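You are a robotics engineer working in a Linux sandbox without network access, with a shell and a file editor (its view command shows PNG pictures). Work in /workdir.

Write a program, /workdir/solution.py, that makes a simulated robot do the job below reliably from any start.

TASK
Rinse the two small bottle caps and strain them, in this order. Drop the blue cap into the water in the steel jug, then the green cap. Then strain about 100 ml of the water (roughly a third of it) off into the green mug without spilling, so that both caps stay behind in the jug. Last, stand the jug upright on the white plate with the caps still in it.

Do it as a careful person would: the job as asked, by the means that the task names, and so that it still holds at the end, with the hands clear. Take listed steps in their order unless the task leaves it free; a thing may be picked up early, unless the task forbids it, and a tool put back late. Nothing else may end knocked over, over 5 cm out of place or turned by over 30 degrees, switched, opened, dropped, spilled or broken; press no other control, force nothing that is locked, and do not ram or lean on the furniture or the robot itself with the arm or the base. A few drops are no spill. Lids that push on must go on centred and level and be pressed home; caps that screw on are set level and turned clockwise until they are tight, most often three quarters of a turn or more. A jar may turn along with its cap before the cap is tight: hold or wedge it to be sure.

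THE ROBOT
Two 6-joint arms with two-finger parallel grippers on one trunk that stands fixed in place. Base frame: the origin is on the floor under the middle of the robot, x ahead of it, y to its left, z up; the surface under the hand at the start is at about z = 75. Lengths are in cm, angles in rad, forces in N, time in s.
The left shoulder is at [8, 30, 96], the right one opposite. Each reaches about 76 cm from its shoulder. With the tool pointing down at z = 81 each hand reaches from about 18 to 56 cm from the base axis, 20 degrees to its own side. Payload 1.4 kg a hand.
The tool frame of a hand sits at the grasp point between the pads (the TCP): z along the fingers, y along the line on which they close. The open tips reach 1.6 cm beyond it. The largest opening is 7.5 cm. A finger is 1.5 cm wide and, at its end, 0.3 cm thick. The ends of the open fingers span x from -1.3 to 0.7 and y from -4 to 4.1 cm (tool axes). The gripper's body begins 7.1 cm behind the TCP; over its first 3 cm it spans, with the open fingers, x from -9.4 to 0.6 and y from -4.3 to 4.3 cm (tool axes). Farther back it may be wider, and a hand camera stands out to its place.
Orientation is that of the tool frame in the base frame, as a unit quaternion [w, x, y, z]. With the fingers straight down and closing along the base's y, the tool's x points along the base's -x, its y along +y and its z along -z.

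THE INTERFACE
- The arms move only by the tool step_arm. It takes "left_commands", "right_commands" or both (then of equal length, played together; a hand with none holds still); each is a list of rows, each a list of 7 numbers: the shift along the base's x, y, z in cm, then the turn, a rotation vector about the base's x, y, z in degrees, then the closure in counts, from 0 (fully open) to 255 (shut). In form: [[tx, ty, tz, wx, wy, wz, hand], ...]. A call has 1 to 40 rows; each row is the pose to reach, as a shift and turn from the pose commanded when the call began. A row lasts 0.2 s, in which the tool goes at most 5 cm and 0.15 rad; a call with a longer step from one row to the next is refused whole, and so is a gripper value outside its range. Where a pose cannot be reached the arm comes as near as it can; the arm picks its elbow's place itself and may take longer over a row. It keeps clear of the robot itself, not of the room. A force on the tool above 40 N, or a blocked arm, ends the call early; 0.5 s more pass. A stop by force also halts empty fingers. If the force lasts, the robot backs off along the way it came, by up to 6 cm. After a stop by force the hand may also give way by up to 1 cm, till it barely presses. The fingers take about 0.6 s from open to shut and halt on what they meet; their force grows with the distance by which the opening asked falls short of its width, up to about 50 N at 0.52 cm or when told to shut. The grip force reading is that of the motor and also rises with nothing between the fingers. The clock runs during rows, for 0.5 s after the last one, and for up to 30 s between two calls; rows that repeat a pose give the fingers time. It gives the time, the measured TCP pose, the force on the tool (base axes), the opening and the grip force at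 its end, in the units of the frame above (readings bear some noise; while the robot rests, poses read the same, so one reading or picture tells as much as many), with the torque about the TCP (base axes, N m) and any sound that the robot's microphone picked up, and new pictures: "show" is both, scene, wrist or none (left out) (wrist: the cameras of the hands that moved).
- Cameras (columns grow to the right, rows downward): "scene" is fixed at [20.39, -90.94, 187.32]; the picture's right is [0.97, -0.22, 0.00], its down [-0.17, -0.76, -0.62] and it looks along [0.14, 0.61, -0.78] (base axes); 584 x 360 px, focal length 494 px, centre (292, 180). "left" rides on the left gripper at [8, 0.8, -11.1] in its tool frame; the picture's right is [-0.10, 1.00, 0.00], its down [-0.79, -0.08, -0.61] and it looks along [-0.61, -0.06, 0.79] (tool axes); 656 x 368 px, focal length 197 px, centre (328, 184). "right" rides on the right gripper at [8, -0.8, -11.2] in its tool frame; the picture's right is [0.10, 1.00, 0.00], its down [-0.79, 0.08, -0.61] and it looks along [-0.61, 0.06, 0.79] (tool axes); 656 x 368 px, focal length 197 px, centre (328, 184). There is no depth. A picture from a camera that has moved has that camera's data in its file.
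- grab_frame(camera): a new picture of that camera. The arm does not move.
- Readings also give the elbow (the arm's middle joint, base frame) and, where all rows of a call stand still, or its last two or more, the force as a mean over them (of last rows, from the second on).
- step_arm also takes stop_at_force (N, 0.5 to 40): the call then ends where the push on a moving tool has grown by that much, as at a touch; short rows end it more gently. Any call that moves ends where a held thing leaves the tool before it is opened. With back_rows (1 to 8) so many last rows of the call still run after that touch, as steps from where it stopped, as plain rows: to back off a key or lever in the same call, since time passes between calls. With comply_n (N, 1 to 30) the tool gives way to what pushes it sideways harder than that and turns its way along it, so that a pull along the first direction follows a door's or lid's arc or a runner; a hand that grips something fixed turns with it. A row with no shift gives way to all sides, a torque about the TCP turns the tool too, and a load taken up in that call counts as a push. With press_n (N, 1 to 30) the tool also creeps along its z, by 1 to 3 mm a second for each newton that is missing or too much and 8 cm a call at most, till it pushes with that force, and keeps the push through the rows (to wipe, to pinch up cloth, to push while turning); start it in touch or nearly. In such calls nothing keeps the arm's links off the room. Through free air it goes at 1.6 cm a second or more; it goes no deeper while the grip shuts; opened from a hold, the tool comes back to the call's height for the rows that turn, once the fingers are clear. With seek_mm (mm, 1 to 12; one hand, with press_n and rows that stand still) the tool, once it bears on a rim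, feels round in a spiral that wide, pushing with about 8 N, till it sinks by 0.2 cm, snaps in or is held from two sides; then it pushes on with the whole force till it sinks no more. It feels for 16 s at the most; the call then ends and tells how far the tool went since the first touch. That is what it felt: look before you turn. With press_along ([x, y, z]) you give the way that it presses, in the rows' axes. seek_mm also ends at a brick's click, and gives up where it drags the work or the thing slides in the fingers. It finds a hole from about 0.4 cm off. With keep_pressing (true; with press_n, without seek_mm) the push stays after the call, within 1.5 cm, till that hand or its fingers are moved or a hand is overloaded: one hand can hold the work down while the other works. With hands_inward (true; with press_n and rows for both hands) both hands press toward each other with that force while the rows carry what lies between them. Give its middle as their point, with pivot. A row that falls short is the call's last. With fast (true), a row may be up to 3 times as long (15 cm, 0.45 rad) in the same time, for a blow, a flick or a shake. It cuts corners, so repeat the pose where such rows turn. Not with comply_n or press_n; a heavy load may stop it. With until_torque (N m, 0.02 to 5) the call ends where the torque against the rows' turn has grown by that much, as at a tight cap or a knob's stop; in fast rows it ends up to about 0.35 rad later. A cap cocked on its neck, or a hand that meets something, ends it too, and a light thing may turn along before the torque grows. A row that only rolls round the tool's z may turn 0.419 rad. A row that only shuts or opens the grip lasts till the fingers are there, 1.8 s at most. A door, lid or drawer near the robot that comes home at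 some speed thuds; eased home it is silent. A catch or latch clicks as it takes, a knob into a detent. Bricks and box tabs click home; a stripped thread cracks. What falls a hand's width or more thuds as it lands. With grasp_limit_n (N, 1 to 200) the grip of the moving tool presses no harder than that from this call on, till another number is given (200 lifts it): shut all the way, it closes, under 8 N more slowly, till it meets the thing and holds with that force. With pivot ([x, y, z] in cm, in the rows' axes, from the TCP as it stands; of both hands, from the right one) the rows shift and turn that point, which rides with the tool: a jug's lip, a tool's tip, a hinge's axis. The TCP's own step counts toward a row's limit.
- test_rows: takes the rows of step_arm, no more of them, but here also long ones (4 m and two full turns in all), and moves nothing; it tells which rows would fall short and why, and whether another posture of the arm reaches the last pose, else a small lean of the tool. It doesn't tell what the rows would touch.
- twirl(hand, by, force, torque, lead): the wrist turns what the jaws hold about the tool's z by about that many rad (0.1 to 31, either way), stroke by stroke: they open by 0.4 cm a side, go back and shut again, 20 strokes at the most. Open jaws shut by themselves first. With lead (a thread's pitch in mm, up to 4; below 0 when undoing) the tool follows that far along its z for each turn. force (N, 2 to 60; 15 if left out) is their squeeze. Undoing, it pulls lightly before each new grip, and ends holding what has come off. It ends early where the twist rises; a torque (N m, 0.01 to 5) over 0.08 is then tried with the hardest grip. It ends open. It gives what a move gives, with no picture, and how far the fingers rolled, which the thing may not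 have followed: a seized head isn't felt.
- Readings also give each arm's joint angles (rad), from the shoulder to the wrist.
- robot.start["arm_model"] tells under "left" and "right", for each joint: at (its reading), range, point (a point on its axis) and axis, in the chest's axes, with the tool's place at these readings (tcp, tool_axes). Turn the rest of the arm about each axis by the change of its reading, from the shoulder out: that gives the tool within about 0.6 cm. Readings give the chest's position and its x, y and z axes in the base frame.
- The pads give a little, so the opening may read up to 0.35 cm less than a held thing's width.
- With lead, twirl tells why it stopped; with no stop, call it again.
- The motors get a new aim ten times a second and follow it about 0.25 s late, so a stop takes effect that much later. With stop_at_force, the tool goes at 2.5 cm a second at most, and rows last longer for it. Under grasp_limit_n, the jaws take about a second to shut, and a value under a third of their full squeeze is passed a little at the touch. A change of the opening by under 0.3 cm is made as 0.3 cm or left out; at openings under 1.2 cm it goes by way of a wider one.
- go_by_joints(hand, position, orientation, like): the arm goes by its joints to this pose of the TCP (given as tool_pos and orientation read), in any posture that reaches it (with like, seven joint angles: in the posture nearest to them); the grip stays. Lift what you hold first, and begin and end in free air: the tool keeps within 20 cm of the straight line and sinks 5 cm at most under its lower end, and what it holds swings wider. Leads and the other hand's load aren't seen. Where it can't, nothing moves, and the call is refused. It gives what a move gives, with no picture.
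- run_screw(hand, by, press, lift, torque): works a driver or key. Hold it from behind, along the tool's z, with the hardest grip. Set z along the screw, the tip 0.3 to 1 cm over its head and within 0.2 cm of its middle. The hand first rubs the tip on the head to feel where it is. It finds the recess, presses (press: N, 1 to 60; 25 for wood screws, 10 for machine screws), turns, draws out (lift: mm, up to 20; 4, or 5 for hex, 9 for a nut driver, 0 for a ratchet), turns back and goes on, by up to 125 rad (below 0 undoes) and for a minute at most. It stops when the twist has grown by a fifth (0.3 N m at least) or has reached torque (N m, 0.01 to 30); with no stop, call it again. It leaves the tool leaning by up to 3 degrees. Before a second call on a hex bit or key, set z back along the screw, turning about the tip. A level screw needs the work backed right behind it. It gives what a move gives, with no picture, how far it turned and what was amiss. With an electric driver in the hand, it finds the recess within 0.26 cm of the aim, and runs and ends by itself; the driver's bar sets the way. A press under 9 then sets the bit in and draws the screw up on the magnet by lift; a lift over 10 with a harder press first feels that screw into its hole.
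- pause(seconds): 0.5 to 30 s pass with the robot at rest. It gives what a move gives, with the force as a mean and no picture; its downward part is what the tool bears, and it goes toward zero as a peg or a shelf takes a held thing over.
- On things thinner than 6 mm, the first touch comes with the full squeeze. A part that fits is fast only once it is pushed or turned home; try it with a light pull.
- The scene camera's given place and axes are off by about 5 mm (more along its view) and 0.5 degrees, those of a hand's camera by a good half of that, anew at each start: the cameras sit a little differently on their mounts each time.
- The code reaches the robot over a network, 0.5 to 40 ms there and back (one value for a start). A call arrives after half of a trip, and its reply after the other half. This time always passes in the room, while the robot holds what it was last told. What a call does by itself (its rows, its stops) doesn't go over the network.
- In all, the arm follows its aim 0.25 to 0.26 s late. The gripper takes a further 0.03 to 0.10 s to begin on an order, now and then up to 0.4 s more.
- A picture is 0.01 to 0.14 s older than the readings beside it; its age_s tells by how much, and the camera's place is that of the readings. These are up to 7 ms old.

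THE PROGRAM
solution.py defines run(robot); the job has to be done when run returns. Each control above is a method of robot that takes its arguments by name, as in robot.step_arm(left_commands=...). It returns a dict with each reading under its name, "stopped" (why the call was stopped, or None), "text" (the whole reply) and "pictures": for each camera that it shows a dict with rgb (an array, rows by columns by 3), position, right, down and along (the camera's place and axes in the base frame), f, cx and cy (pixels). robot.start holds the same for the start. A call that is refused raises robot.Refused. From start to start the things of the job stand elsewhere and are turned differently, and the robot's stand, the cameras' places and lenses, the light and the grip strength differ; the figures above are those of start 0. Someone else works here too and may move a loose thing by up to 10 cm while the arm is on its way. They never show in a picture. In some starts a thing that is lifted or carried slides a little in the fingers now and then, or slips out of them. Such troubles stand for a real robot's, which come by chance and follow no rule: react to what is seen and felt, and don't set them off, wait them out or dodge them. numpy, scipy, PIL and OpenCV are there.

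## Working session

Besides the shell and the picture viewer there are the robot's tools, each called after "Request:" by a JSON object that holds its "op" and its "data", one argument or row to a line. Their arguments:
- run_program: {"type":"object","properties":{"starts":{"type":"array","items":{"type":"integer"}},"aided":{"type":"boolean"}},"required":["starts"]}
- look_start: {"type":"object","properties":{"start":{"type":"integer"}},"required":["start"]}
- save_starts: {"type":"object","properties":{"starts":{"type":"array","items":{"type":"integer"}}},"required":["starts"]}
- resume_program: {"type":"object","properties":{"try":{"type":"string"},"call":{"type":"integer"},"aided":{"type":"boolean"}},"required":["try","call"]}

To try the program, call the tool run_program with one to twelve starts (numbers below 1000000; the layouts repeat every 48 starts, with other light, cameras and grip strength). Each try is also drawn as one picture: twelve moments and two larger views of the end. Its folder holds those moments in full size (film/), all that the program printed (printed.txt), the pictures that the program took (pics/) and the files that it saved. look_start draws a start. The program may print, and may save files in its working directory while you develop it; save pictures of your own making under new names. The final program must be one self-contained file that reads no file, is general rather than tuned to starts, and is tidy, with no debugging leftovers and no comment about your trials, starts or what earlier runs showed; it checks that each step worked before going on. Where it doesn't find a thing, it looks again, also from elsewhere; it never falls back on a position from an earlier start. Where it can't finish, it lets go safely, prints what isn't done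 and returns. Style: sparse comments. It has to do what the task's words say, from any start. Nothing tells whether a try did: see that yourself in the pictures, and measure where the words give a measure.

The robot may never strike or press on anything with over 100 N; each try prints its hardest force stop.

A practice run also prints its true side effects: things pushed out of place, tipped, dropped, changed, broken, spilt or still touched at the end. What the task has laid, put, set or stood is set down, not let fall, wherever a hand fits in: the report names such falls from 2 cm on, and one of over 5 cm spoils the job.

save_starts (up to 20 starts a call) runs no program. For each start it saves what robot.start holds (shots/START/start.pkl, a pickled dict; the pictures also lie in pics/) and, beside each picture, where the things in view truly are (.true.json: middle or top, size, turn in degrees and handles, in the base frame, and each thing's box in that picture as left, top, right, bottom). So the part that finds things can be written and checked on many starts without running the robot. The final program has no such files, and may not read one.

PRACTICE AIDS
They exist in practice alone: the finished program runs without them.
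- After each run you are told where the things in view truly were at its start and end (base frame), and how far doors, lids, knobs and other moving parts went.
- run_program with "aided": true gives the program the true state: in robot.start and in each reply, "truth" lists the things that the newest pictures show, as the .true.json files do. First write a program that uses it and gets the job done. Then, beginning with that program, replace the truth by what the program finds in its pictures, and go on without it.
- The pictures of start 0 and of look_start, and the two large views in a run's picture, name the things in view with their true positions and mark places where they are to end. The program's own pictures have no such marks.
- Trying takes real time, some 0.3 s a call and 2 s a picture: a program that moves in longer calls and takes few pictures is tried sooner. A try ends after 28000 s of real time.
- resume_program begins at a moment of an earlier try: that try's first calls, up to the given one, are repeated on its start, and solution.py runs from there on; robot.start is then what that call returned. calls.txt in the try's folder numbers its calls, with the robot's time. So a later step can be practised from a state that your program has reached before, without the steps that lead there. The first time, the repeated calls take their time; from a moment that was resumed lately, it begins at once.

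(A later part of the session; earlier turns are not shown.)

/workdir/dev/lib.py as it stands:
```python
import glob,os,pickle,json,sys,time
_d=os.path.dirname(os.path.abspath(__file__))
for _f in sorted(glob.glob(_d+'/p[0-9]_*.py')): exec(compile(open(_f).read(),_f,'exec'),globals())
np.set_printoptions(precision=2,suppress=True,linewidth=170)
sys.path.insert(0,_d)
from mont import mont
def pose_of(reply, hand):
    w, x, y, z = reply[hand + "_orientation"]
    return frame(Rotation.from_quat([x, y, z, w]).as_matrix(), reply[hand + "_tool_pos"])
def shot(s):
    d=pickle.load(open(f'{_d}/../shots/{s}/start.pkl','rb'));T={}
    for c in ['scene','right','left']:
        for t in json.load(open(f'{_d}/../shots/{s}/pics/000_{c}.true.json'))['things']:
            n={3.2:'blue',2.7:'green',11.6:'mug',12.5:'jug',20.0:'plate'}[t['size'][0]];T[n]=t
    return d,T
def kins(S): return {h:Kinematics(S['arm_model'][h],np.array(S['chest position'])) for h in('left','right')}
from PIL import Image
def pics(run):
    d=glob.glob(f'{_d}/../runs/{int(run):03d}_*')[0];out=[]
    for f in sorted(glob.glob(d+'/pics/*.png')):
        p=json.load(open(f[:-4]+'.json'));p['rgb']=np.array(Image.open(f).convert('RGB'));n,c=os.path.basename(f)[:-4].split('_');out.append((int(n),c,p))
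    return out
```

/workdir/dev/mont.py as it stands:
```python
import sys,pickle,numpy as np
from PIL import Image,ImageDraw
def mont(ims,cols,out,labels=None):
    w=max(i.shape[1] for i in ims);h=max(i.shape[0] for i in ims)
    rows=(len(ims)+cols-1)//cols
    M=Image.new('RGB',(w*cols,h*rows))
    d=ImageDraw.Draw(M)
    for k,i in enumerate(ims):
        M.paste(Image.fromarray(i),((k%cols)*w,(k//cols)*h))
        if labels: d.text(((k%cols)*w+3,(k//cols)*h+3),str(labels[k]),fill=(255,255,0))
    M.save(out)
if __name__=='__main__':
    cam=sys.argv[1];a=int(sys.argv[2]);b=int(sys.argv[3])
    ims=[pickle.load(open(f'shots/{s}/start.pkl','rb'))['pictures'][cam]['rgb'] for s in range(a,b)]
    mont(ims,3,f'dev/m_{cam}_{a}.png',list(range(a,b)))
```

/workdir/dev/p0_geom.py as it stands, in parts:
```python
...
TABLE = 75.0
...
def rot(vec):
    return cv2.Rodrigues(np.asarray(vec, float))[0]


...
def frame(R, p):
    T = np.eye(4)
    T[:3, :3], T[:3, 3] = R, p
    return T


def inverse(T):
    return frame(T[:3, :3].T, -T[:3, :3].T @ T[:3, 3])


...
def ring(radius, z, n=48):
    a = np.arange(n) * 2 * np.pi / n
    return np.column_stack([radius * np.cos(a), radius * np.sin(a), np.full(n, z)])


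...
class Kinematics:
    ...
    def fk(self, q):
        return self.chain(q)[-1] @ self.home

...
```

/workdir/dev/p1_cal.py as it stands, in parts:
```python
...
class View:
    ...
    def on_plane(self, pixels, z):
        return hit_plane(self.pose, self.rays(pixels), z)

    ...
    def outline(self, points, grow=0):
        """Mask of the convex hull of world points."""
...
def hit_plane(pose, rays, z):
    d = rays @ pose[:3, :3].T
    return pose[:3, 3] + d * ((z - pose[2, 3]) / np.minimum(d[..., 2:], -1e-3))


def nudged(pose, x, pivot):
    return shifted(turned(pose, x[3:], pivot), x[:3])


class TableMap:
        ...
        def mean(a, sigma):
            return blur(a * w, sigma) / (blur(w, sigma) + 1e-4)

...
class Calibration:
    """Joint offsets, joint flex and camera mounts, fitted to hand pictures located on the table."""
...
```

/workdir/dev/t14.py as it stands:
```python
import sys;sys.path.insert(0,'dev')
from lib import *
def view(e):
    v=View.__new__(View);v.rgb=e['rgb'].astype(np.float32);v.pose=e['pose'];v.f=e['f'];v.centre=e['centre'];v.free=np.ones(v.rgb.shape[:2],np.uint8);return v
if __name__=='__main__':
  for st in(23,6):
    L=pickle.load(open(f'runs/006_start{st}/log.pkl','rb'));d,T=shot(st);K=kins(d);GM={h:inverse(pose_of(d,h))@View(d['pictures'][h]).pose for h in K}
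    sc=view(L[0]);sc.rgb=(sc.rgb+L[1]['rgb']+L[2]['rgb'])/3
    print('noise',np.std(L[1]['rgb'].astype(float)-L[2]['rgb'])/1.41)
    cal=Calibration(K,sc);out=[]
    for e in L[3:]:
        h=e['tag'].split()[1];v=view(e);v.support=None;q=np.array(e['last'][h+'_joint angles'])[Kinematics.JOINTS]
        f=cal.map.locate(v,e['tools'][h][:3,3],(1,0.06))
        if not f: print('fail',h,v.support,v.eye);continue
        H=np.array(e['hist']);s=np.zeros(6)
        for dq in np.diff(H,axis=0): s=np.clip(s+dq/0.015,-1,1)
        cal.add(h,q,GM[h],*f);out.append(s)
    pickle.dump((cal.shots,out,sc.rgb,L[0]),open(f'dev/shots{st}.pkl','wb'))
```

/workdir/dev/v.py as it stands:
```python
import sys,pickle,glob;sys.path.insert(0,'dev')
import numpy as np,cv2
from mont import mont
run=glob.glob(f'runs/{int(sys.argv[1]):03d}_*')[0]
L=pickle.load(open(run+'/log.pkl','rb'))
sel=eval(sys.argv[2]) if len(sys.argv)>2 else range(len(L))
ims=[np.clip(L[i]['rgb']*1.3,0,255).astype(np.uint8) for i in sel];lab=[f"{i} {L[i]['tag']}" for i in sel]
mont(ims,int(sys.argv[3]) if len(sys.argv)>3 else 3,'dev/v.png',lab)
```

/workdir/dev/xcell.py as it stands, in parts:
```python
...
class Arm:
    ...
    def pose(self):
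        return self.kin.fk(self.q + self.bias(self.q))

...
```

```bash
cd /workdir; cat > dev/t16.py <<'E'
import sys;sys.path.insert(0,'dev')
from lib import *
from t14 import view
for st in(23,6):
    shots,dirs,rgb,e0=pickle.load(open(f'dev/shots{st}.pkl','rb'));d,T=shot(st);K=kins(d)
    sc=view(e0);given=sc.pose.copy()
    SP=np.r_[[.6]*3,[.009]*3,[0.005]*5,[0.01]*6,Calibration.HAND_SPREAD*2,[0.01]*6]
    def poses(x):
        for (name,q,tq,gm,rays,sr),s in zip(shots,dirs):
            o=x[17:29] if name=='left' else x[29:41]
            b=o[:6]+np.r_[0,x[6:11]]*tq+x[11:17]*s+x[41:47]*np.tanh(tq/0.1)
            yield K[name].fk(q+b)@gm@frame(rot(o[9:]),o[6:9]),rays,sr
    def res(x):
        S=nudged(given,x[:6],given[:3,3]);out=[x/SP]
        for P,r,sr in poses(x): out.append((hit_plane(P,r,TABLE)-hit_plane(S,sr,TABLE))[:,:2].ravel()/0.1)
        return np.concatenate(out)
    r=least_squares(res,np.zeros(47),x_scale=SP,max_nfev=25,loss='cauchy',f_scale=2);x=r.x
    S=nudged(given,x[:6],given[:3,3])
    print('scene',x[:3],np.degrees(x[3:6]),'flex',np.degrees(x[6:11]),'back',np.degrees(x[11:17]),'gravback',np.degrees(x[41:]))
    for o in(17,29):print('     ',np.degrees(x[o:o+6]),x[o+6:o+9],np.degrees(x[o+9:o+12]))
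    for (P,r_,sr),sh in zip(poses(x),shots):
        pts=hit_plane(S,sr,TABLE);e=(hit_plane(P,r_,TABLE)-pts)[:,:2]
        tcp=(P@inverse(sh[3]))[:3,3]
        f=least_squares(lambda y:(hit_plane(nudged(P,y,tcp),r_,TABLE)-pts)[:,:2].ravel(),np.zeros(6))
        print(sh[0][0],len(r_),'rms %.2f own %.2f'%(np.sqrt((e**2).mean()),f.fun.std()),f.x[:3],np.degrees(f.x[3:]),'tq',sh[2][1:],'q',sh[1])
E
time python3 dev/t16.py
```

```text
scene [-0.82 -1.87 -0.33] [-0.08 -0.16 -1.22] flex [ 0.09  0.05  0.3   1.47 -0.01] back [-0.14 -0.11 -0.06 -0.09 -0.07 -0.03] gravback [-0.   -0.54  0.44  0.18  0.02 -6.25]
      [ 1.02 -1.55  1.42  1.64  1.27  3.61] [0.   0.19 0.21] [0.09 0.12 0.05]
      [-1.33 -0.77  0.55  5.29 -1.16 -0.48] [ 0.09 -0.    0.41] [-0.37  0.05  0.  ]
l 60 rms 0.34 own 0.07 [-0.23 -0.09 -0.2 ] [ 0.35 -0.79  0.11] tq [ 7.35  4.8   0.11 -0.16  0.  ] q [ 0.78  0.32  1.81  1.05  1.87 -1.3 ]
l 60 rms 0.21 own 0.05 [-0.07 -0.26 -0.34] [ 0.99 -0.31  0.07] tq [ 7.95  4.96  0.22  0.03 -0.  ] q [0.63 0.38 1.72 1.   1.57 1.84]
l 60 rms 0.17 own 0.06 [0.07 0.27 0.01] [-0.67  0.14 -0.  ] tq [ 7.79  4.34 -0.18  0.3  -0.  ] q [-0.38  0.45  1.78  1.21  0.86  1.09]
l 54 rms 0.14 own 0.06 [-0.17 -0.06 -0.29] [ 0.76 -0.77  0.23] tq [ 8.08  4.18  0.11 -0.04  0.  ] q [ 0.57  0.51  1.91  0.74  1.62 -0.74]
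l 60 rms 0.08 own 0.05 [-0.06 -0.07 -0.06] [ 0.12 -0.18  0.11] tq [ 8.37  5.23  0.31 -0.09 -0.  ] q [0.05 0.4  1.3  1.3  1.83 1.18]
l 60 rms 0.24 own 0.07 [-0.41 -0.13 -0.1 ] [ 0.22 -0.69  0.11] tq [ 7.93  5.1   0.17 -0.05  0.  ] q [ 0.79  0.36  1.37  1.4   1.63 -1.4 ]
l 60 rms 0.34 own 0.07 [-0.27 -0.24 -0.09] [ 0.66 -0.63 -0.02] tq [ 7.32  5.23  0.33 -0.04 -0.  ] q [0.6  0.26 1.68 1.05 1.69 0.77]
l 60 rms 0.10 own 0.05 [ 0.01 -0.04 -0.13] [ 0.11 -0.17  0.16] tq [ 7.36  5.31  0.49 -0.11 -0.  ] q [-0.01  0.26  1.77  0.82  1.86  0.86]
l 60 rms 0.39 own 0.07 [-0.01  0.13 -0.  ] [-0.44 -0.35  0.15] tq [ 4.87  4.72  0.2  -0.04  0.  ] q [ 0.09  0.02  2.21  0.88  1.6  -1.6 ]
l 60 rms 0.29 own 0.07 [-0.43  0.08 -0.41] [ 0.51 -1.1  -0.2 ] tq [11.51  4.92  0.2  -0.36  0.  ] q [ 1.14  0.96  1.15  0.99  2.41 -1.56]
l 60 rms 0.12 own 0.06 [-0.08  0.03 -0.05] [ 0.03 -0.37  0.1 ] tq [ 9.92  4.93  0.22  0.   -0.  ] q [-0.11  0.67  1.45  0.95  1.6   0.47]
l 60 rms 0.14 own 0.05 [-0.25 -0.16 -0.08] [ 0.34 -0.58 -0.  ] tq [ 9.72  5.52  0.6  -0.06 -0.  ] q [0.24 0.55 1.15 1.04 1.74 0.47]
l 60 rms 0.14 own 0.06 [-0.13 -0.13  0.02] [ 0.3  -0.06  0.05] tq [ 4.76  5.23  0.4  -0.06 -0.  ] q [ 0.08 -0.06  1.65  1.33  1.75  0.78]
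l 60 rms 0.11 own 0.06 [-0.09 -0.01 -0.13] [ 0.05 -0.22  0.15] tq [10.53  4.75 -0.12  0.07 -0.  ] q [-0.16  0.81  1.18  1.35  1.45  0.48]
l 60 rms 0.81 own 0.07 [-0.57  0.11 -0.44] [ 0.26 -0.63 -0.02] tq [12.08  5.17  0.28 -0.1   0.  ] q [ 0.94  1.04  0.64  1.37  1.73 -1.8 ]
l 60 rms 0.85 own 0.06 [-0.63 -0.36 -0.29] [ 0.76 -0.8   0.04] tq [ 8.04  5.34  0.46 -0.05 -0.  ] q [0.9  0.34 1.3  1.23 1.71 0.53]
l 60 rms 0.08 own 0.06 [0.09 0.06 0.16] [-0.17  0.21 -0.02] tq [ 3.76  5.16  0.25  0.06 -0.  ] q [-0.03 -0.18  2.09  1.16  1.5   1.94]
l 60 rms 0.10 own 0.06 [-0.08 -0.19 -0.15] [ 0.5  -0.15  0.02] tq [ 8.39  5.16  0.29  0.09 -0.  ] q [0.48 0.41 1.57 1.06 1.44 1.98]
l 60 rms 0.09 own 0.07 [-0.14  0.01 -0.09] [-0.11 -0.25  0.2 ] tq [7.15 5.   0.16 0.07 0.  ] q [ 0.41  0.27  1.74  1.14  1.35 -1.73]
l 60 rms 0.15 own 0.06 [-0.04 -0.08 -0.11] [ 0.43 -0.41  0.01] tq [ 8.95  4.66 -0.04  0.06 -0.  ] q [0.06 0.56 1.56 1.15 1.47 0.51]
l 60 rms 0.13 own 0.07 [-0.09 -0.04 -0.06] [ 0.04 -0.63  0.06] tq [11.49  5.13  0.22 -0.01  0.  ] q [-0.05  0.92  1.01  1.14  1.56 -0.44]
l 60 rms 0.26 own 0.05 [-0.41 -0.2  -0.15] [ 0.28 -0.69 -0.03] tq [ 8.1   5.25  0.35 -0.19  0.  ] q [ 0.95  0.36  1.57  1.05  1.96 -1.87]
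l 60 rms 0.80 own 0.06 [-0.08 -0.1   0.1 ] [ 0.06 -0.83  0.1 ] tq [ 8.3   5.53  0.66 -0.03 -0.  ] q [0.17 0.35 1.29 1.05 1.64 0.13]
l 60 rms 0.10 own 0.06 [-0.05 -0.09 -0.05] [ 0.21 -0.29  0.03] tq [ 8.68  5.15  0.24 -0.   -0.  ] q [-0.13  0.46  1.25  1.36  1.63  1.09]
r 60 rms 0.20 own 0.06 [-0.34  0.26 -0.26] [-0.71 -0.59  0.18] tq [ 5.81  4.48 -0.13 -0.32  0.  ] q [ 0.95  0.17  2.02  1.2   2.33 -1.19]
r 60 rms 0.31 own 0.07 [-0.11  0.17 -0.21] [-0.43 -0.18 -0.05] tq [ 9.6   5.22  0.28 -0.01 -0.  ] q [0.41 0.58 1.28 1.16 1.63 0.45]
r 60 rms 0.15 own 0.07 [ 0.06 -0.2  -0.22] [-0.16 -0.3   0.05] tq [ 8.62  4.51  0.18 -0.01 -0.  ] q [0.46 0.54 1.78 0.81 1.66 1.7 ]
r 60 rms 0.15 own 0.06 [ 0.04 -0.02  0.05] [ 0.11 -0.11  0.07] tq [ 9.12  4.96  0.22  0.05 -0.  ] q [-0.09  0.55  1.56  0.98  1.51  1.41]
r 60 rms 0.26 own 0.07 [-0.09 -0.   -0.29] [-0.49 -0.14 -0.08] tq [ 9.78  5.03  0.24 -0.02 -0.  ] q [0.71 0.63 1.43 1.01 1.67 1.26]
r 60 rms 0.14 own 0.06 [-0.23  0.17 -0.24] [-0.45 -0.66  0.04] tq [ 7.92  4.76  0.25 -0.29  0.  ] q [ 0.64  0.41  1.83  0.83  2.21 -1.65]
r 60 rms 0.12 own 0.07 [ 0.1   0.03 -0.09] [-0.1  -0.23 -0.14] tq [ 7.2   4.38  0.44 -0.02  0.  ] q [0.07 0.36 2.1  0.43 1.63 0.2 ]
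r 60 rms 0.15 own 0.05 [-0.19  0.13 -0.24] [-0.85 -0.52 -0.06] tq [ 9.02  4.14 -0.43 -0.23  0.  ] q [ 0.75  0.65  1.55  1.43  2.12 -0.73]
r 60 rms 0.18 own 0.07 [-0.12  0.19 -0.31] [-0.33 -0.55 -0.1 ] tq [ 8.77  4.9   0.19 -0.01  0.  ] q [ 0.66  0.5   1.62  0.98  1.56 -0.87]
r 60 rms 0.30 own 0.06 [ 0.03  0.17 -0.12] [-0.16 -0.5  -0.05] tq [ 5.37  4.9   0.17 -0.07  0.  ] q [ 0.24  0.06  2.05  1.02  1.66 -1.33]
r 60 rms 0.17 own 0.06 [-0.04 -0.    0.11] [ 0.3  -0.33  0.01] tq [10.46  5.16  0.23  0.06 -0.  ] q [-0.22  0.72  1.17  1.19  1.49  1.65]
r 60 rms 0.40 own 0.05 [-0.15  0.14  0.25] [ 0.19 -0.16 -0.22] tq [11.53  5.19  0.35 -0.01 -0.  ] q [-0.18  0.91  1.1   0.95  1.61  0.31]
r 60 rms 0.27 own 0.07 [-0.02 -0.03 -0.25] [-0.42 -0.18 -0.09] tq [ 7.99  4.55  0.3  -0.12 -0.  ] q [0.57 0.44 1.9  0.67 1.91 1.24]
r 60 rms 1.71 own 0.06 [-0.64 -0.93 -1.26] [-1.24 -0.2  -0.31] tq [12.92  5.17  0.27 -0.12  0.  ] q [ 1.19  1.31  0.37  1.37  1.77 -1.74]
r 60 rms 0.12 own 0.07 [ 0.02  0.08 -0.05] [ 0.01 -0.16 -0.1 ] tq [ 4.98  5.47  0.59  0.04 -0.  ] q [-0.03 -0.06  2.04  0.78  1.45 -0.27]
r 60 rms 0.14 own 0.05 [-0.28  0.35 -0.17] [-0.6  -0.44 -0.09] tq [ 8.27  5.3   0.35 -0.32  0.  ] q [ 0.63  0.38  1.45  1.14  2.29 -1.75]
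r 60 rms 0.12 own 0.07 [-0.06  0.15 -0.18] [-0.04 -0.3  -0.07] tq [6.22 4.85 0.19 0.02 0.  ] q [ 0.27  0.17  1.98  0.97  1.47 -1.6 ]
r 60 rms 1.00 own 0.06 [-0.3   0.28 -0.44] [-0.58  0.18  0.03] tq [7.63 5.62 0.76 0.07 0.  ] q [ 0.64  0.25  1.38  0.96  1.38 -0.36]
r 60 rms 0.28 own 0.07 [-0.04  0.13 -0.14] [-0.41 -0.3  -0.02] tq [ 9.7   4.33 -0.11 -0.1   0.  ] q [ 0.25  0.73  1.54  1.06  1.77 -0.69]
r 60 rms 0.14 own 0.07 [-0.07  0.15 -0.17] [-0.07 -0.27 -0.12] tq [7.31 5.16 0.3  0.16 0.  ] q [ 0.23  0.27  1.73  1.01  1.14 -1.32]
r 60 rms 0.46 own 0.06 [-0.47  0.24 -0.68] [-0.68 -0.75  0.17] tq [ 8.92  5.24  0.5  -0.34  0.  ] q [ 1.18  0.48  1.62  0.72  2.42 -1.9 ]
r 60 rms 0.50 own 0.06 [-0.22  0.23 -0.14] [-0.41  0.16  0.  ] tq [ 7.01  5.22  0.3  -0.16 -0.  ] q [0.56 0.23 1.67 1.13 1.99 1.34]
r 60 rms 0.10 own 0.06 [ 0.04  0.08 -0.07] [ 0.09 -0.11 -0.12] tq [7.53 4.86 0.47 0.05 0.  ] q [-0.18  0.34  1.95  0.57  1.43 -0.5 ]
r 60 rms 0.19 own 0.07 [-0.14  0.02 -0.12] [-0.23 -0.44 -0.18] tq [ 6.1   4.54  0.24 -0.14  0.  ] q [ 0.2   0.2   2.13  0.75  1.81 -1.73]
scene [-0.8  -0.33  1.02] [-0.12 -0.29 -0.13] flex [ 0.08 -0.09  0.45 -0.03 -0.  ] back [-0.14 -0.05 -0.   -0.   -0.02 -0.06] gravback [ 0.   -0.47  0.46  0.25  0.2  -8.  ]
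      [ 1.   -1.23  1.22  1.05  2.52 -4.66] [-0.07 -0.22  0.33] [ 0.2  -0.05  0.02]
      [ 0.27 -0.72  0.7   1.51  1.01  2.63] [0.19 0.1  0.47] [ 0.05 -0.07 -0.06]
l 60 rms 0.13 own 0.06 [ 0.02 -0.21  0.  ] [ 0.22  0.11 -0.01] tq [10.74  5.4   0.49 -0.07 -0.  ] q [0.28 0.73 1.2  0.92 1.77 0.71]
l 60 rms 0.20 own 0.07 [-0.15 -0.23 -0.05] [ 0.38 -0.65  0.04] tq [ 7.51  4.72  0.09 -0.16  0.  ] q [ 0.77  0.36  1.82  1.01  1.88 -1.31]
l 60 rms 0.11 own 0.06 [-0.06  0.01 -0.02] [-0.02 -0.3   0.15] tq [ 9.65  5.04  0.26 -0.05  0.  ] q [ 0.26  0.61  1.46  0.99  1.62 -1.94]
l 60 rms 0.11 own 0.07 [0.03 0.22 0.03] [-0.39  0.02 -0.08] tq [ 7.93  4.31 -0.19  0.3  -0.  ] q [-0.38  0.47  1.77  1.2   0.88  1.08]
l 60 rms 0.07 own 0.06 [ 0.04 -0.01  0.06] [-0.08  0.1   0.03] tq [ 8.28  5.24  0.33 -0.09 -0.  ] q [0.04 0.39 1.3  1.3  1.82 1.18]
l 60 rms 0.11 own 0.07 [-0.17 -0.34 -0.08] [ 0.57 -0.34  0.09] tq [ 7.92  5.1   0.18 -0.05  0.  ] q [ 0.79  0.36  1.36  1.4   1.63 -1.41]
l 60 rms 0.17 own 0.05 [-0.12 -0.3  -0.1 ] [ 0.64 -0.11  0.12] tq [ 7.22  5.24  0.34 -0.03 -0.  ] q [0.6  0.25 1.7  1.03 1.69 0.76]
l 60 rms 0.17 own 0.07 [0.02 0.21 0.04] [-0.19  0.08  0.17] tq [ 7.35  5.31  0.48 -0.11 -0.  ] q [-0.    0.26  1.77  0.83  1.86  0.87]
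l 60 rms 0.11 own 0.07 [-0.08  0.09 -0.05] [-0.07 -0.04  0.05] tq [ 4.85  4.71  0.21 -0.04  0.  ] q [ 0.09  0.02  2.22  0.87  1.6  -1.61]
l 60 rms 0.11 own 0.07 [ 0.02  0.01 -0.03] [-0.12 -0.08  0.01] tq [ 9.73  5.    0.26  0.   -0.  ] q [-0.11  0.63  1.47  0.94  1.59  0.47]
l 60 rms 0.10 own 0.07 [-0.03 -0.18 -0.06] [ 0.25 -0.06  0.11] tq [ 9.85  5.5   0.58 -0.06 -0.  ] q [0.25 0.57 1.14 1.05 1.75 0.47]
l 60 rms 0.11 own 0.06 [-0.1  -0.08  0.19] [-0.01  0.13 -0.  ] tq [ 4.73  5.25  0.41 -0.06 -0.  ] q [ 0.09 -0.07  1.67  1.31  1.76  0.78]
l 60 rms 0.09 own 0.06 [-0.03  0.02  0.02] [-0.13 -0.   -0.07] tq [10.5   4.73 -0.13  0.07 -0.  ] q [-0.16  0.8   1.19  1.36  1.45  0.48]
l 60 rms 0.48 own 0.06 [-0.16 -0.44 -0.26] [ 0.8  -0.33  0.13] tq [ 8.11  5.3   0.44 -0.04 -0.  ] q [0.88 0.36 1.27 1.26 1.69 0.54]
l 60 rms 0.12 own 0.06 [-0.02  0.06  0.08] [-0.08  0.17 -0.05] tq [ 3.83  5.15  0.23  0.05 -0.  ] q [-0.03 -0.17  2.08  1.17  1.51  1.94]
l 60 rms 0.15 own 0.07 [-0.09 -0.04 -0.08] [0.19 0.03 0.2 ] tq [6.98 5.02 0.16 0.07 0.  ] q [ 0.41  0.25  1.75  1.14  1.35 -1.72]
l 60 rms 0.08 own 0.07 [ 0.02 -0.05 -0.02] [0.04 0.05 0.12] tq [ 8.96  4.65 -0.03  0.06 -0.  ] q [0.06 0.57 1.57 1.13 1.46 0.51]
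l 60 rms 0.16 own 0.08 [-0.13  0.1  -0.09] [-0.21 -0.13  0.15] tq [11.49  5.14  0.23 -0.01  0.  ] q [-0.04  0.91  1.01  1.13  1.56 -0.44]
l 60 rms 0.24 own 0.07 [-0.23 -0.3  -0.15] [ 0.53 -0.41  0.05] tq [ 8.05  5.24  0.34 -0.2   0.  ] q [ 0.96  0.36  1.59  1.04  1.96 -1.86]
l 60 rms 0.15 own 0.07 [-0.09 -0.14  0.08] [ 0.18 -0.11  0.13] tq [ 8.32  5.52  0.65 -0.03  0.  ] q [0.17 0.36 1.28 1.06 1.65 0.14]
l 60 rms 0.10 own 0.06 [0.04 0.08 0.08] [-0.16  0.02 -0.01] tq [ 8.58  5.17  0.26 -0.   -0.  ] q [-0.13  0.44  1.25  1.35  1.64  1.1 ]
l 60 rms 0.11 own 0.07 [-0.   -0.08 -0.04] [ 0.21 -0.27  0.04] tq [10.7   4.97  0.02  0.16 -0.  ] q [0.24 0.8  1.03 1.42 1.28 1.16]
l 60 rms 0.09 own 0.07 [ 0.02  0.02 -0.05] [-0.1   0.   -0.12] tq [10.85  4.42 -0.22  0.33 -0.  ] q [-0.03  0.93  1.24  1.3   0.75  1.08]
l 60 rms 0.14 own 0.06 [-0.05 -0.05 -0.08] [-0.07 -0.3   0.01] tq [ 9.47  4.87  0.17 -0.06  0.  ] q [ 0.17  0.61  1.51  1.    1.64 -1.32]
r 60 rms 0.10 own 0.07 [-0.11  0.14 -0.03] [-0.29 -0.29 -0.1 ] tq [ 7.86  4.84  0.26 -0.29  0.  ] q [ 0.63  0.39  1.81  0.85  2.21 -1.64]
r 31 rms 0.14 own 0.09 [ 0.2  -0.03 -0.35] [0.83 0.46 0.23] tq [ 7.15  4.3   0.46 -0.02  0.  ] q [0.07 0.36 2.13 0.38 1.62 0.18]
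r 60 rms 0.10 own 0.06 [-0.19  0.09 -0.01] [-0.41 -0.44 -0.06] tq [ 9.03  4.12 -0.43 -0.23  0.  ] q [ 0.76  0.66  1.55  1.42  2.13 -0.72]
r 60 rms 0.15 own 0.06 [-0.11  0.16 -0.16] [-0.42 -0.39 -0.07] tq [ 8.71  4.92  0.21 -0.01  0.  ] q [ 0.66  0.49  1.62  0.97  1.55 -0.87]
r 60 rms 0.15 own 0.07 [-0.03  0.06 -0.  ] [-0.1  -0.23 -0.13] tq [ 5.37  4.9   0.17 -0.07  0.  ] q [ 0.24  0.06  2.05  1.02  1.66 -1.33]
r 60 rms 0.12 own 0.06 [-0.29 -0.    0.01] [-0.01 -0.62  0.06] tq [10.45  5.16  0.23  0.07 -0.  ] q [-0.22  0.72  1.18  1.18  1.48  1.64]
r 60 rms 0.10 own 0.07 [ 0.01  0.09 -0.08] [-0.42 -0.3   0.03] tq [ 7.89  4.67  0.37 -0.13 -0.  ] q [0.57 0.41 1.92 0.63 1.92 1.24]
r 60 rms 0.13 own 0.07 [-0.16  0.03 -0.22] [ 0.23 -0.28 -0.12] tq [4.86 5.46 0.59 0.01 0.  ] q [-0.   -0.07  2.06  0.77  1.52 -0.23]
r 60 rms 0.09 own 0.06 [-0.21  0.17  0.  ] [-0.26 -0.27 -0.08] tq [ 8.33  5.29  0.34 -0.32  0.  ] q [ 0.63  0.39  1.44  1.15  2.29 -1.75]
r 60 rms 0.12 own 0.07 [-0.05  0.07  0.02] [-0.13 -0.24 -0.08] tq [6.17 4.86 0.19 0.02 0.  ] q [ 0.28  0.16  1.98  0.97  1.47 -1.6 ]
r 60 rms 0.36 own 0.08 [-0.27  0.23 -0.05] [-0.45 -0.34 -0.2 ] tq [7.68 5.61 0.75 0.07 0.  ] q [ 0.63  0.26  1.37  0.97  1.37 -0.37]
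r 60 rms 0.10 own 0.07 [-0.04  0.11 -0.  ] [-0.15 -0.16 -0.01] tq [7.28 5.22 0.34 0.17 0.  ] q [ 0.24  0.26  1.71  1.    1.13 -1.29]
r 60 rms 0.17 own 0.07 [-0.3   0.25 -0.17] [-0.52 -0.61 -0.1 ] tq [ 8.98  5.17  0.44 -0.35  0.  ] q [ 1.19  0.5   1.62  0.76  2.43 -1.87]
r 60 rms 0.09 own 0.06 [-0.13  0.05 -0.01] [-0.25 -0.2  -0.  ] tq [ 7.19  5.23  0.29 -0.15 -0.  ] q [0.56 0.25 1.61 1.17 1.97 1.35]
r 36 rms 0.09 own 0.06 [ 0.03  0.08 -0.4 ] [ 0.65 -0.17  0.11] tq [7.46 4.83 0.48 0.05 0.  ] q [-0.17  0.33  1.97  0.56  1.44 -0.5 ]
r 60 rms 0.09 own 0.06 [-0.14  0.03 -0.08] [-0.1  -0.26 -0.08] tq [ 6.18  4.57  0.25 -0.13  0.  ] q [ 0.2   0.2   2.12  0.75  1.81 -1.73]
r 60 rms 0.10 own 0.07 [-0.07  0.08 -0.07] [-0.21 -0.34 -0.11] tq [ 6.11  4.73  0.17 -0.12  0.  ] q [ 0.39  0.17  2.03  0.92  1.77 -1.55]
r 60 rms 0.13 own 0.07 [-0.17  0.14 -0.09] [-0.42 -0.3   0.01] tq [ 8.28  5.13  0.2   0.27 -0.  ] q [0.26 0.4  1.47 1.23 0.99 1.58]
r 60 rms 0.09 own 0.06 [-0.13 -0.02 -0.03] [ 0.04 -0.11 -0.01] tq [7.05 4.95 0.2  0.13 0.  ] q [-0.05  0.26  1.83  1.01  1.22 -1.54]
r 39 rms 0.11 own 0.07 [ 0.19  0.1  -0.34] [-0.74  1.02 -0.26] tq [ 5.72  4.47  0.17  0.03 -0.  ] q [-0.34  0.16  2.17  0.8   1.56  1.44]
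r 60 rms 0.15 own 0.06 [-0.11  0.27  0.08] [-0.16 -0.09 -0.21] tq [ 7.31  5.4   0.59 -0.14 -0.  ] q [0.29 0.24 1.8  0.71 1.94 0.81]
r 60 rms 0.18 own 0.07 [-0.27 -0.11 -0.24] [ 0.8  -0.31  0.04] tq [ 8.31  4.3  -0.26  0.27 -0.  ] q [-0.52  0.52  1.68  1.28  0.94  0.96]
real	0m8.615s
user	0m12.304s
sys	0m0.097s
```

```bash
cd /workdir; cat > dev/t16.py <<'E'
import sys;sys.path.insert(0,'dev')
from lib import *
from t14 import view
def blue(v,T):
    r=v.rgb;m=(r[...,2]>1.7*r[...,0]+5)&(r[...,2]>1.3*r[...,1])
    m=m&(v.outline(ring(6,75)+np.r_[T['blue']['centre'][:2],0])>0)
    n,l,st,c=cv2.connectedComponentsWithStats(m.astype(np.uint8))
    if n<2:return None
    return v.on_plane(c[1+np.argmax(st[1:,4])],75.7)[:2]-T['blue']['centre'][:2]
for st in(23,6):
  shots,dirs,rgb,e0=pickle.load(open(f'dev/shots{st}.pkl','rb'));d,T=shot(st);K=kins(d)
  print(K['left'].axis,K['right'].axis[0],d['chest axes'])
  sc=view(e0);given=sc.pose.copy();print('raw',blue(sc,T))
  for BT,GB in((1e-7,1e-7),(1e-7,0.01),(0.5,0.01)):
    SP=np.r_[[.6]*3,[.009]*3,[0.005]*5,[0.01]*6,Calibration.HAND_SPREAD*2,[GB]*6,([BT]*3+[0.02]*3)*2]
    def poses(x):
        for (name,q,tq,gm,rays,sr),s in zip(shots,dirs):
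            o=x[17:29] if name=='left' else x[29:41]
            b=o[:6]+np.r_[0,x[6:11]]*tq+x[11:17]*s+x[41:47]*np.tanh(tq/0.1)*[0,0,0,1,1,0]
            yield nudged(K[name].fk(q+b)@gm@frame(rot(o[9:]),o[6:9]),x[47:53] if name=='left' else x[53:59],K[name].point[0]),rays,sr
    def res(x):
        S=nudged(given,x[:6],given[:3,3]);out=[x/SP]
        for P,r,sr in poses(x): out.append((hit_plane(P,r,TABLE)-hit_plane(S,sr,TABLE))[:,:2].ravel()/0.1)
        return np.concatenate(out)
    r=least_squares(res,np.zeros(59),x_scale=SP,max_nfev=25,loss='cauchy',f_scale=2);x=r.x
    S=sc.pose=nudged(given,x[:6],given[:3,3])
    print('cost',r.cost,'blue',blue(sc,T),'scene',x[:3],np.degrees(x[3:6]),'flex',np.degrees(x[6:11]),'back',np.degrees(x[11:17]),'gravback',np.degrees(x[41:47]))
    for o,b in((17,47),(29,53)):print('     ',np.degrees(x[o:o+6]),x[o+6:o+9],np.degrees(x[o+9:o+12]),'base',x[b:b+3],np.degrees(x[b+3:b+6]))
    E=[]
    for (P,r_,sr),sh in zip(poses(x),shots):
        pts=hit_plane(S,sr,TABLE);e=(hit_plane(P,r_,TABLE)-pts)[:,:2]
        tcp=(P@inverse(sh[3]))[:3,3]
        f=least_squares(lambda y:(hit_plane(nudged(P,y,tcp),r_,TABLE)-pts)[:,:2].ravel(),np.zeros(6))
        E.append(np.r_[f.x[:3],np.degrees(f.x[3:])])
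    print('   resid rms',np.sqrt(np.mean(np.array(E)**2,axis=0)),'max',np.abs(E).max(axis=0))
E
time python3 dev/t16.py
```

```text
[[ 0.    0.   -1.  ]
 [ 0.01  1.    0.  ]
 [ 0.01  1.    0.  ]
 [ 0.01  1.    0.  ]
 [ 1.   -0.01  0.01]
 [-0.01  0.01  1.  ]] [0. 0. 1.] [[1.0, 0.0, 0.0], [0.0, 1.0, 0.0], [0.0, 0.0, 1.0]]
raw [0.36 0.89]
cost 3814.218537560002 blue [-0.55 -0.07] scene [-0.35 -2.67 -0.37] [ 0.01 -0.18 -1.55] flex [ 0.05  0.12  0.9   1.75 -0.07] back [-0.14 -0.04 -0.03 -0.01 -0.04 -0.04] gravback [-0.  0. -0.  0.  0. -0.]
      [0.7  0.26 0.69 1.53 1.05 3.81] [-0.15  0.06  0.28] [-0.11  0.34  0.21] base [-0.  0. -0.] [ 0.03 -1.4  -0.7 ]
      [-0.76  0.04  0.68  4.9  -1.59 -0.29] [0.11 0.05 0.53] [-0.25 -0.06 -0.08] base [ 0. -0. -0.] [-0.47 -0.95 -0.76]
   resid rms [0.11 0.16 0.09 0.17 0.16 0.09] max [0.44 0.98 0.48 0.56 0.44 0.31]
cost 3546.2225832052336 blue [-0.56 -0.06] scene [-0.36 -2.71 -0.37] [ 0.02 -0.19 -1.58] flex [ 0.05  0.1   0.77  0.81 -0.03] back [-0.15 -0.02 -0.02 -0.   -0.04 -0.03] gravback [ 0.    0.    0.    0.13  0.24 -0.  ]
      [0.72 0.3  0.77 1.48 1.08 3.82] [-0.14  0.06  0.28] [-0.11  0.37  0.22] base [-0.  0. -0.] [ 0.02 -1.43 -0.72]
      [-0.75  0.02  0.81  4.84 -1.64 -0.22] [0.12 0.04 0.54] [-0.28 -0.06 -0.08] base [ 0. -0. -0.] [-0.5  -0.97 -0.75]
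   resid rms [0.11 0.16 0.09 0.17 0.15 0.09] max [0.38 0.94 0.4  0.52 0.4  0.29]
cost 2953.054481739051 blue [-0.34  1.  ] scene [-0.76 -0.15  0.16] [ 0.   -0.21 -0.28] flex [ 0.04 -0.03  0.65 -0.05 -0.03] back [-0.16 -0.03 -0.   -0.01 -0.03 -0.02] gravback [ 0.   -0.    0.    0.12  0.24 -0.  ]
      [0.12 0.78 0.62 1.89 1.07 3.84] [-0.11  0.13  0.06] [-0.13  0.37  0.21] base [-0.12  0.4  -0.13] [ 0.02 -1.36 -0.12]
      [-0.07  0.35  0.2   5.93 -1.65 -0.18] [0.15 0.15 0.25] [-0.3  -0.08 -0.11] base [ 1.21 -0.26 -0.53] [-0.41 -0.97 -0.07]
   resid rms [0.07 0.09 0.09 0.15 0.12 0.08] max [0.23 0.51 0.57 0.76 0.31 0.2 ]
[[ 0.    0.   -1.  ]
 [ 0.    1.    0.  ]
 [ 0.    1.    0.  ]
 [ 0.    1.    0.  ]
 [ 1.   -0.    0.01]
 [-0.01 -0.01  1.  ]] [0. 0. 1.] [[1.0, 0.0, 0.0], [0.0, 1.0, 0.0], [0.0, 0.0, 1.0]]
raw [-0.3  0.2]
cost 2558.7372009126448 blue [-0.6   0.36] scene [-0.3  -0.    1.11] [-0.2  -0.33  0.04] flex [ 0.04  0.06  0.69  0.99 -0.05] back [-0.13 -0.07  0.02  0.   -0.02 -0.02] gravback [ 0. -0. -0.  0.  0.  0.]
      [ 0.38  0.32 -0.02  1.22  2.38 -4.65] [-0.19 -0.21  0.36] [0.21 0.04 0.12] base [-0. -0. -0.] [-0.04 -0.93 -0.38]
      [ 0.19  1.05 -0.53  1.65  1.1   2.62] [0.2  0.   0.58] [-0.05 -0.07 -0.06] base [ 0.  0. -0.] [ 0.15 -1.25  0.19]
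   resid rms [0.07 0.08 0.1  0.24 0.28 0.09] max [0.26 0.27 0.31 1.13 1.37 0.3 ]
cost 2110.8263458613465 blue [-0.64  0.34] scene [-0.33 -0.01  1.08] [-0.21 -0.3   0.03] flex [ 0.04 -0.04  0.48  0.36 -0.07] back [-0.13 -0.06  0.   -0.01 -0.01 -0.01] gravback [-0.   -0.   -0.    0.21  0.19  0.  ]
      [ 0.44  0.26  0.5   1.14  2.44 -4.58] [-0.14 -0.22  0.37] [0.24 0.02 0.1 ] base [-0. -0. -0.] [-0.06 -0.93 -0.44]
      [0.19 0.79 0.   1.61 1.05 2.65] [0.2  0.01 0.59] [-0.   -0.08 -0.07] base [ 0.  0. -0.] [ 0.06 -1.16  0.19]
   resid rms [0.07 0.07 0.1  0.24 0.25 0.09] max [0.28 0.24 0.35 1.08 1.3  0.3 ]
cost 2025.0872184034706 blue [-0.64  0.19] scene [-0.51  0.18  0.7 ] [-0.22 -0.28  0.06] flex [ 0.07 -0.02  0.45  0.34 -0.06] back [-0.14 -0.06 -0.   -0.01 -0.01 -0.02] gravback [ 0.   -0.    0.    0.19  0.19  0.  ]
      [ 0.4  -0.41  0.75  1.27  2.43 -4.62] [-0.13 -0.16  0.37] [0.23 0.02 0.09] base [ 0.13 -0.24 -0.29] [-0.05 -0.91 -0.4 ]
      [0.19 0.16 0.18 1.84 1.06 2.65] [0.2  0.1  0.57] [ 0.01 -0.08 -0.07] base [ 0.18  0.1  -0.34] [ 0.05 -1.18  0.19]
   resid rms [0.07 0.07 0.09 0.23 0.26 0.09] max [0.29 0.23 0.33 1.05 1.37 0.3 ]
real	0m32.079s
user	0m42.706s
sys	0m0.140s
```

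```bash
cd /workdir; cat dev/mont.py; python3 dev/v.py 6 "[0,3,4,5,8,9,27,28,29]" 3; ls runs/006_start6 runs/006_start23; cat shots/6/pics/000_scene.true.json | head -60
```

```text
import sys,pickle,numpy as np
from PIL import Image,ImageDraw
def mont(ims,cols,out,labels=None):
    w=max(i.shape[1] for i in ims);h=max(i.shape[0] for i in ims)
    rows=(len(ims)+cols-1)//cols
    M=Image.new('RGB',(w*cols,h*rows))
    d=ImageDraw.Draw(M)
    for k,i in enumerate(ims):
        M.paste(Image.fromarray(i),((k%cols)*w,(k//cols)*h))
        if labels: d.text(((k%cols)*w+3,(k//cols)*h+3),str(labels[k]),fill=(255,255,0))
    M.save(out)
if __name__=='__main__':
    cam=sys.argv[1];a=int(sys.argv[2]);b=int(sys.argv[3])
    ims=[pickle.load(open(f'shots/{s}/start.pkl','rb'))['pictures'][cam]['rgb'] for s in range(a,b)]
    mont(ims,3,f'dev/m_{cam}_{a}.png',list(range(a,b)))
runs/006_start23:
calls.txt
film
film.png
log.pkl
pics
printed.txt
solution.py

runs/006_start6:
calls.txt
film
film.png
log.pkl
pics
printed.txt
solution.py
{"time_s": 0.0, "things": [{"name": "lid", "centre": [37.0, 19.1, 75.6], "size": [3.2, 3.2, 1.3], "yaw": -90.0, "tilt": 0, "foot_top_z": [75.0, 76.3], "box": [302, 174, 315, 187]}, {"name": "steel milk jug", "centre": [42.5, 4.1, 80.5], "size": [12.5, 8.6, 11.0], "yaw": -153.0, "tilt": 0, "foot_top_z": [75.0, 86.0], "handles": [[37.0, 1.4, 82.0]], "box": [253, 184, 312, 246]}, {"name": "lid", "centre": [31.0, -1.9, 75.5], "size": [2.7, 2.7, 1.1], "yaw": -90.0, "tilt": 0, "foot_top_z": [75.0, 76.1], "box": [221, 211, 233, 222]}, {"name": "mug", "centre": [50.0, -16.6, 79.7], "size": [11.6, 7.8, 9.5], "yaw": -89.0, "tilt": 0, "foot_top_z": [75.0, 84.5], "handles": [[50.2, -21.9, 80.5]], "box": [208, 260, 263, 324]}, {"name": "side plate", "centre": [58.4,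 37.9, 76.0], "size": [20.0, 19.7, 2.0], "yaw": -142.0, "tilt": 0, "foot_top_z": [75.0, 77.0], "box": [386, 151, 472, 209]}]}
```

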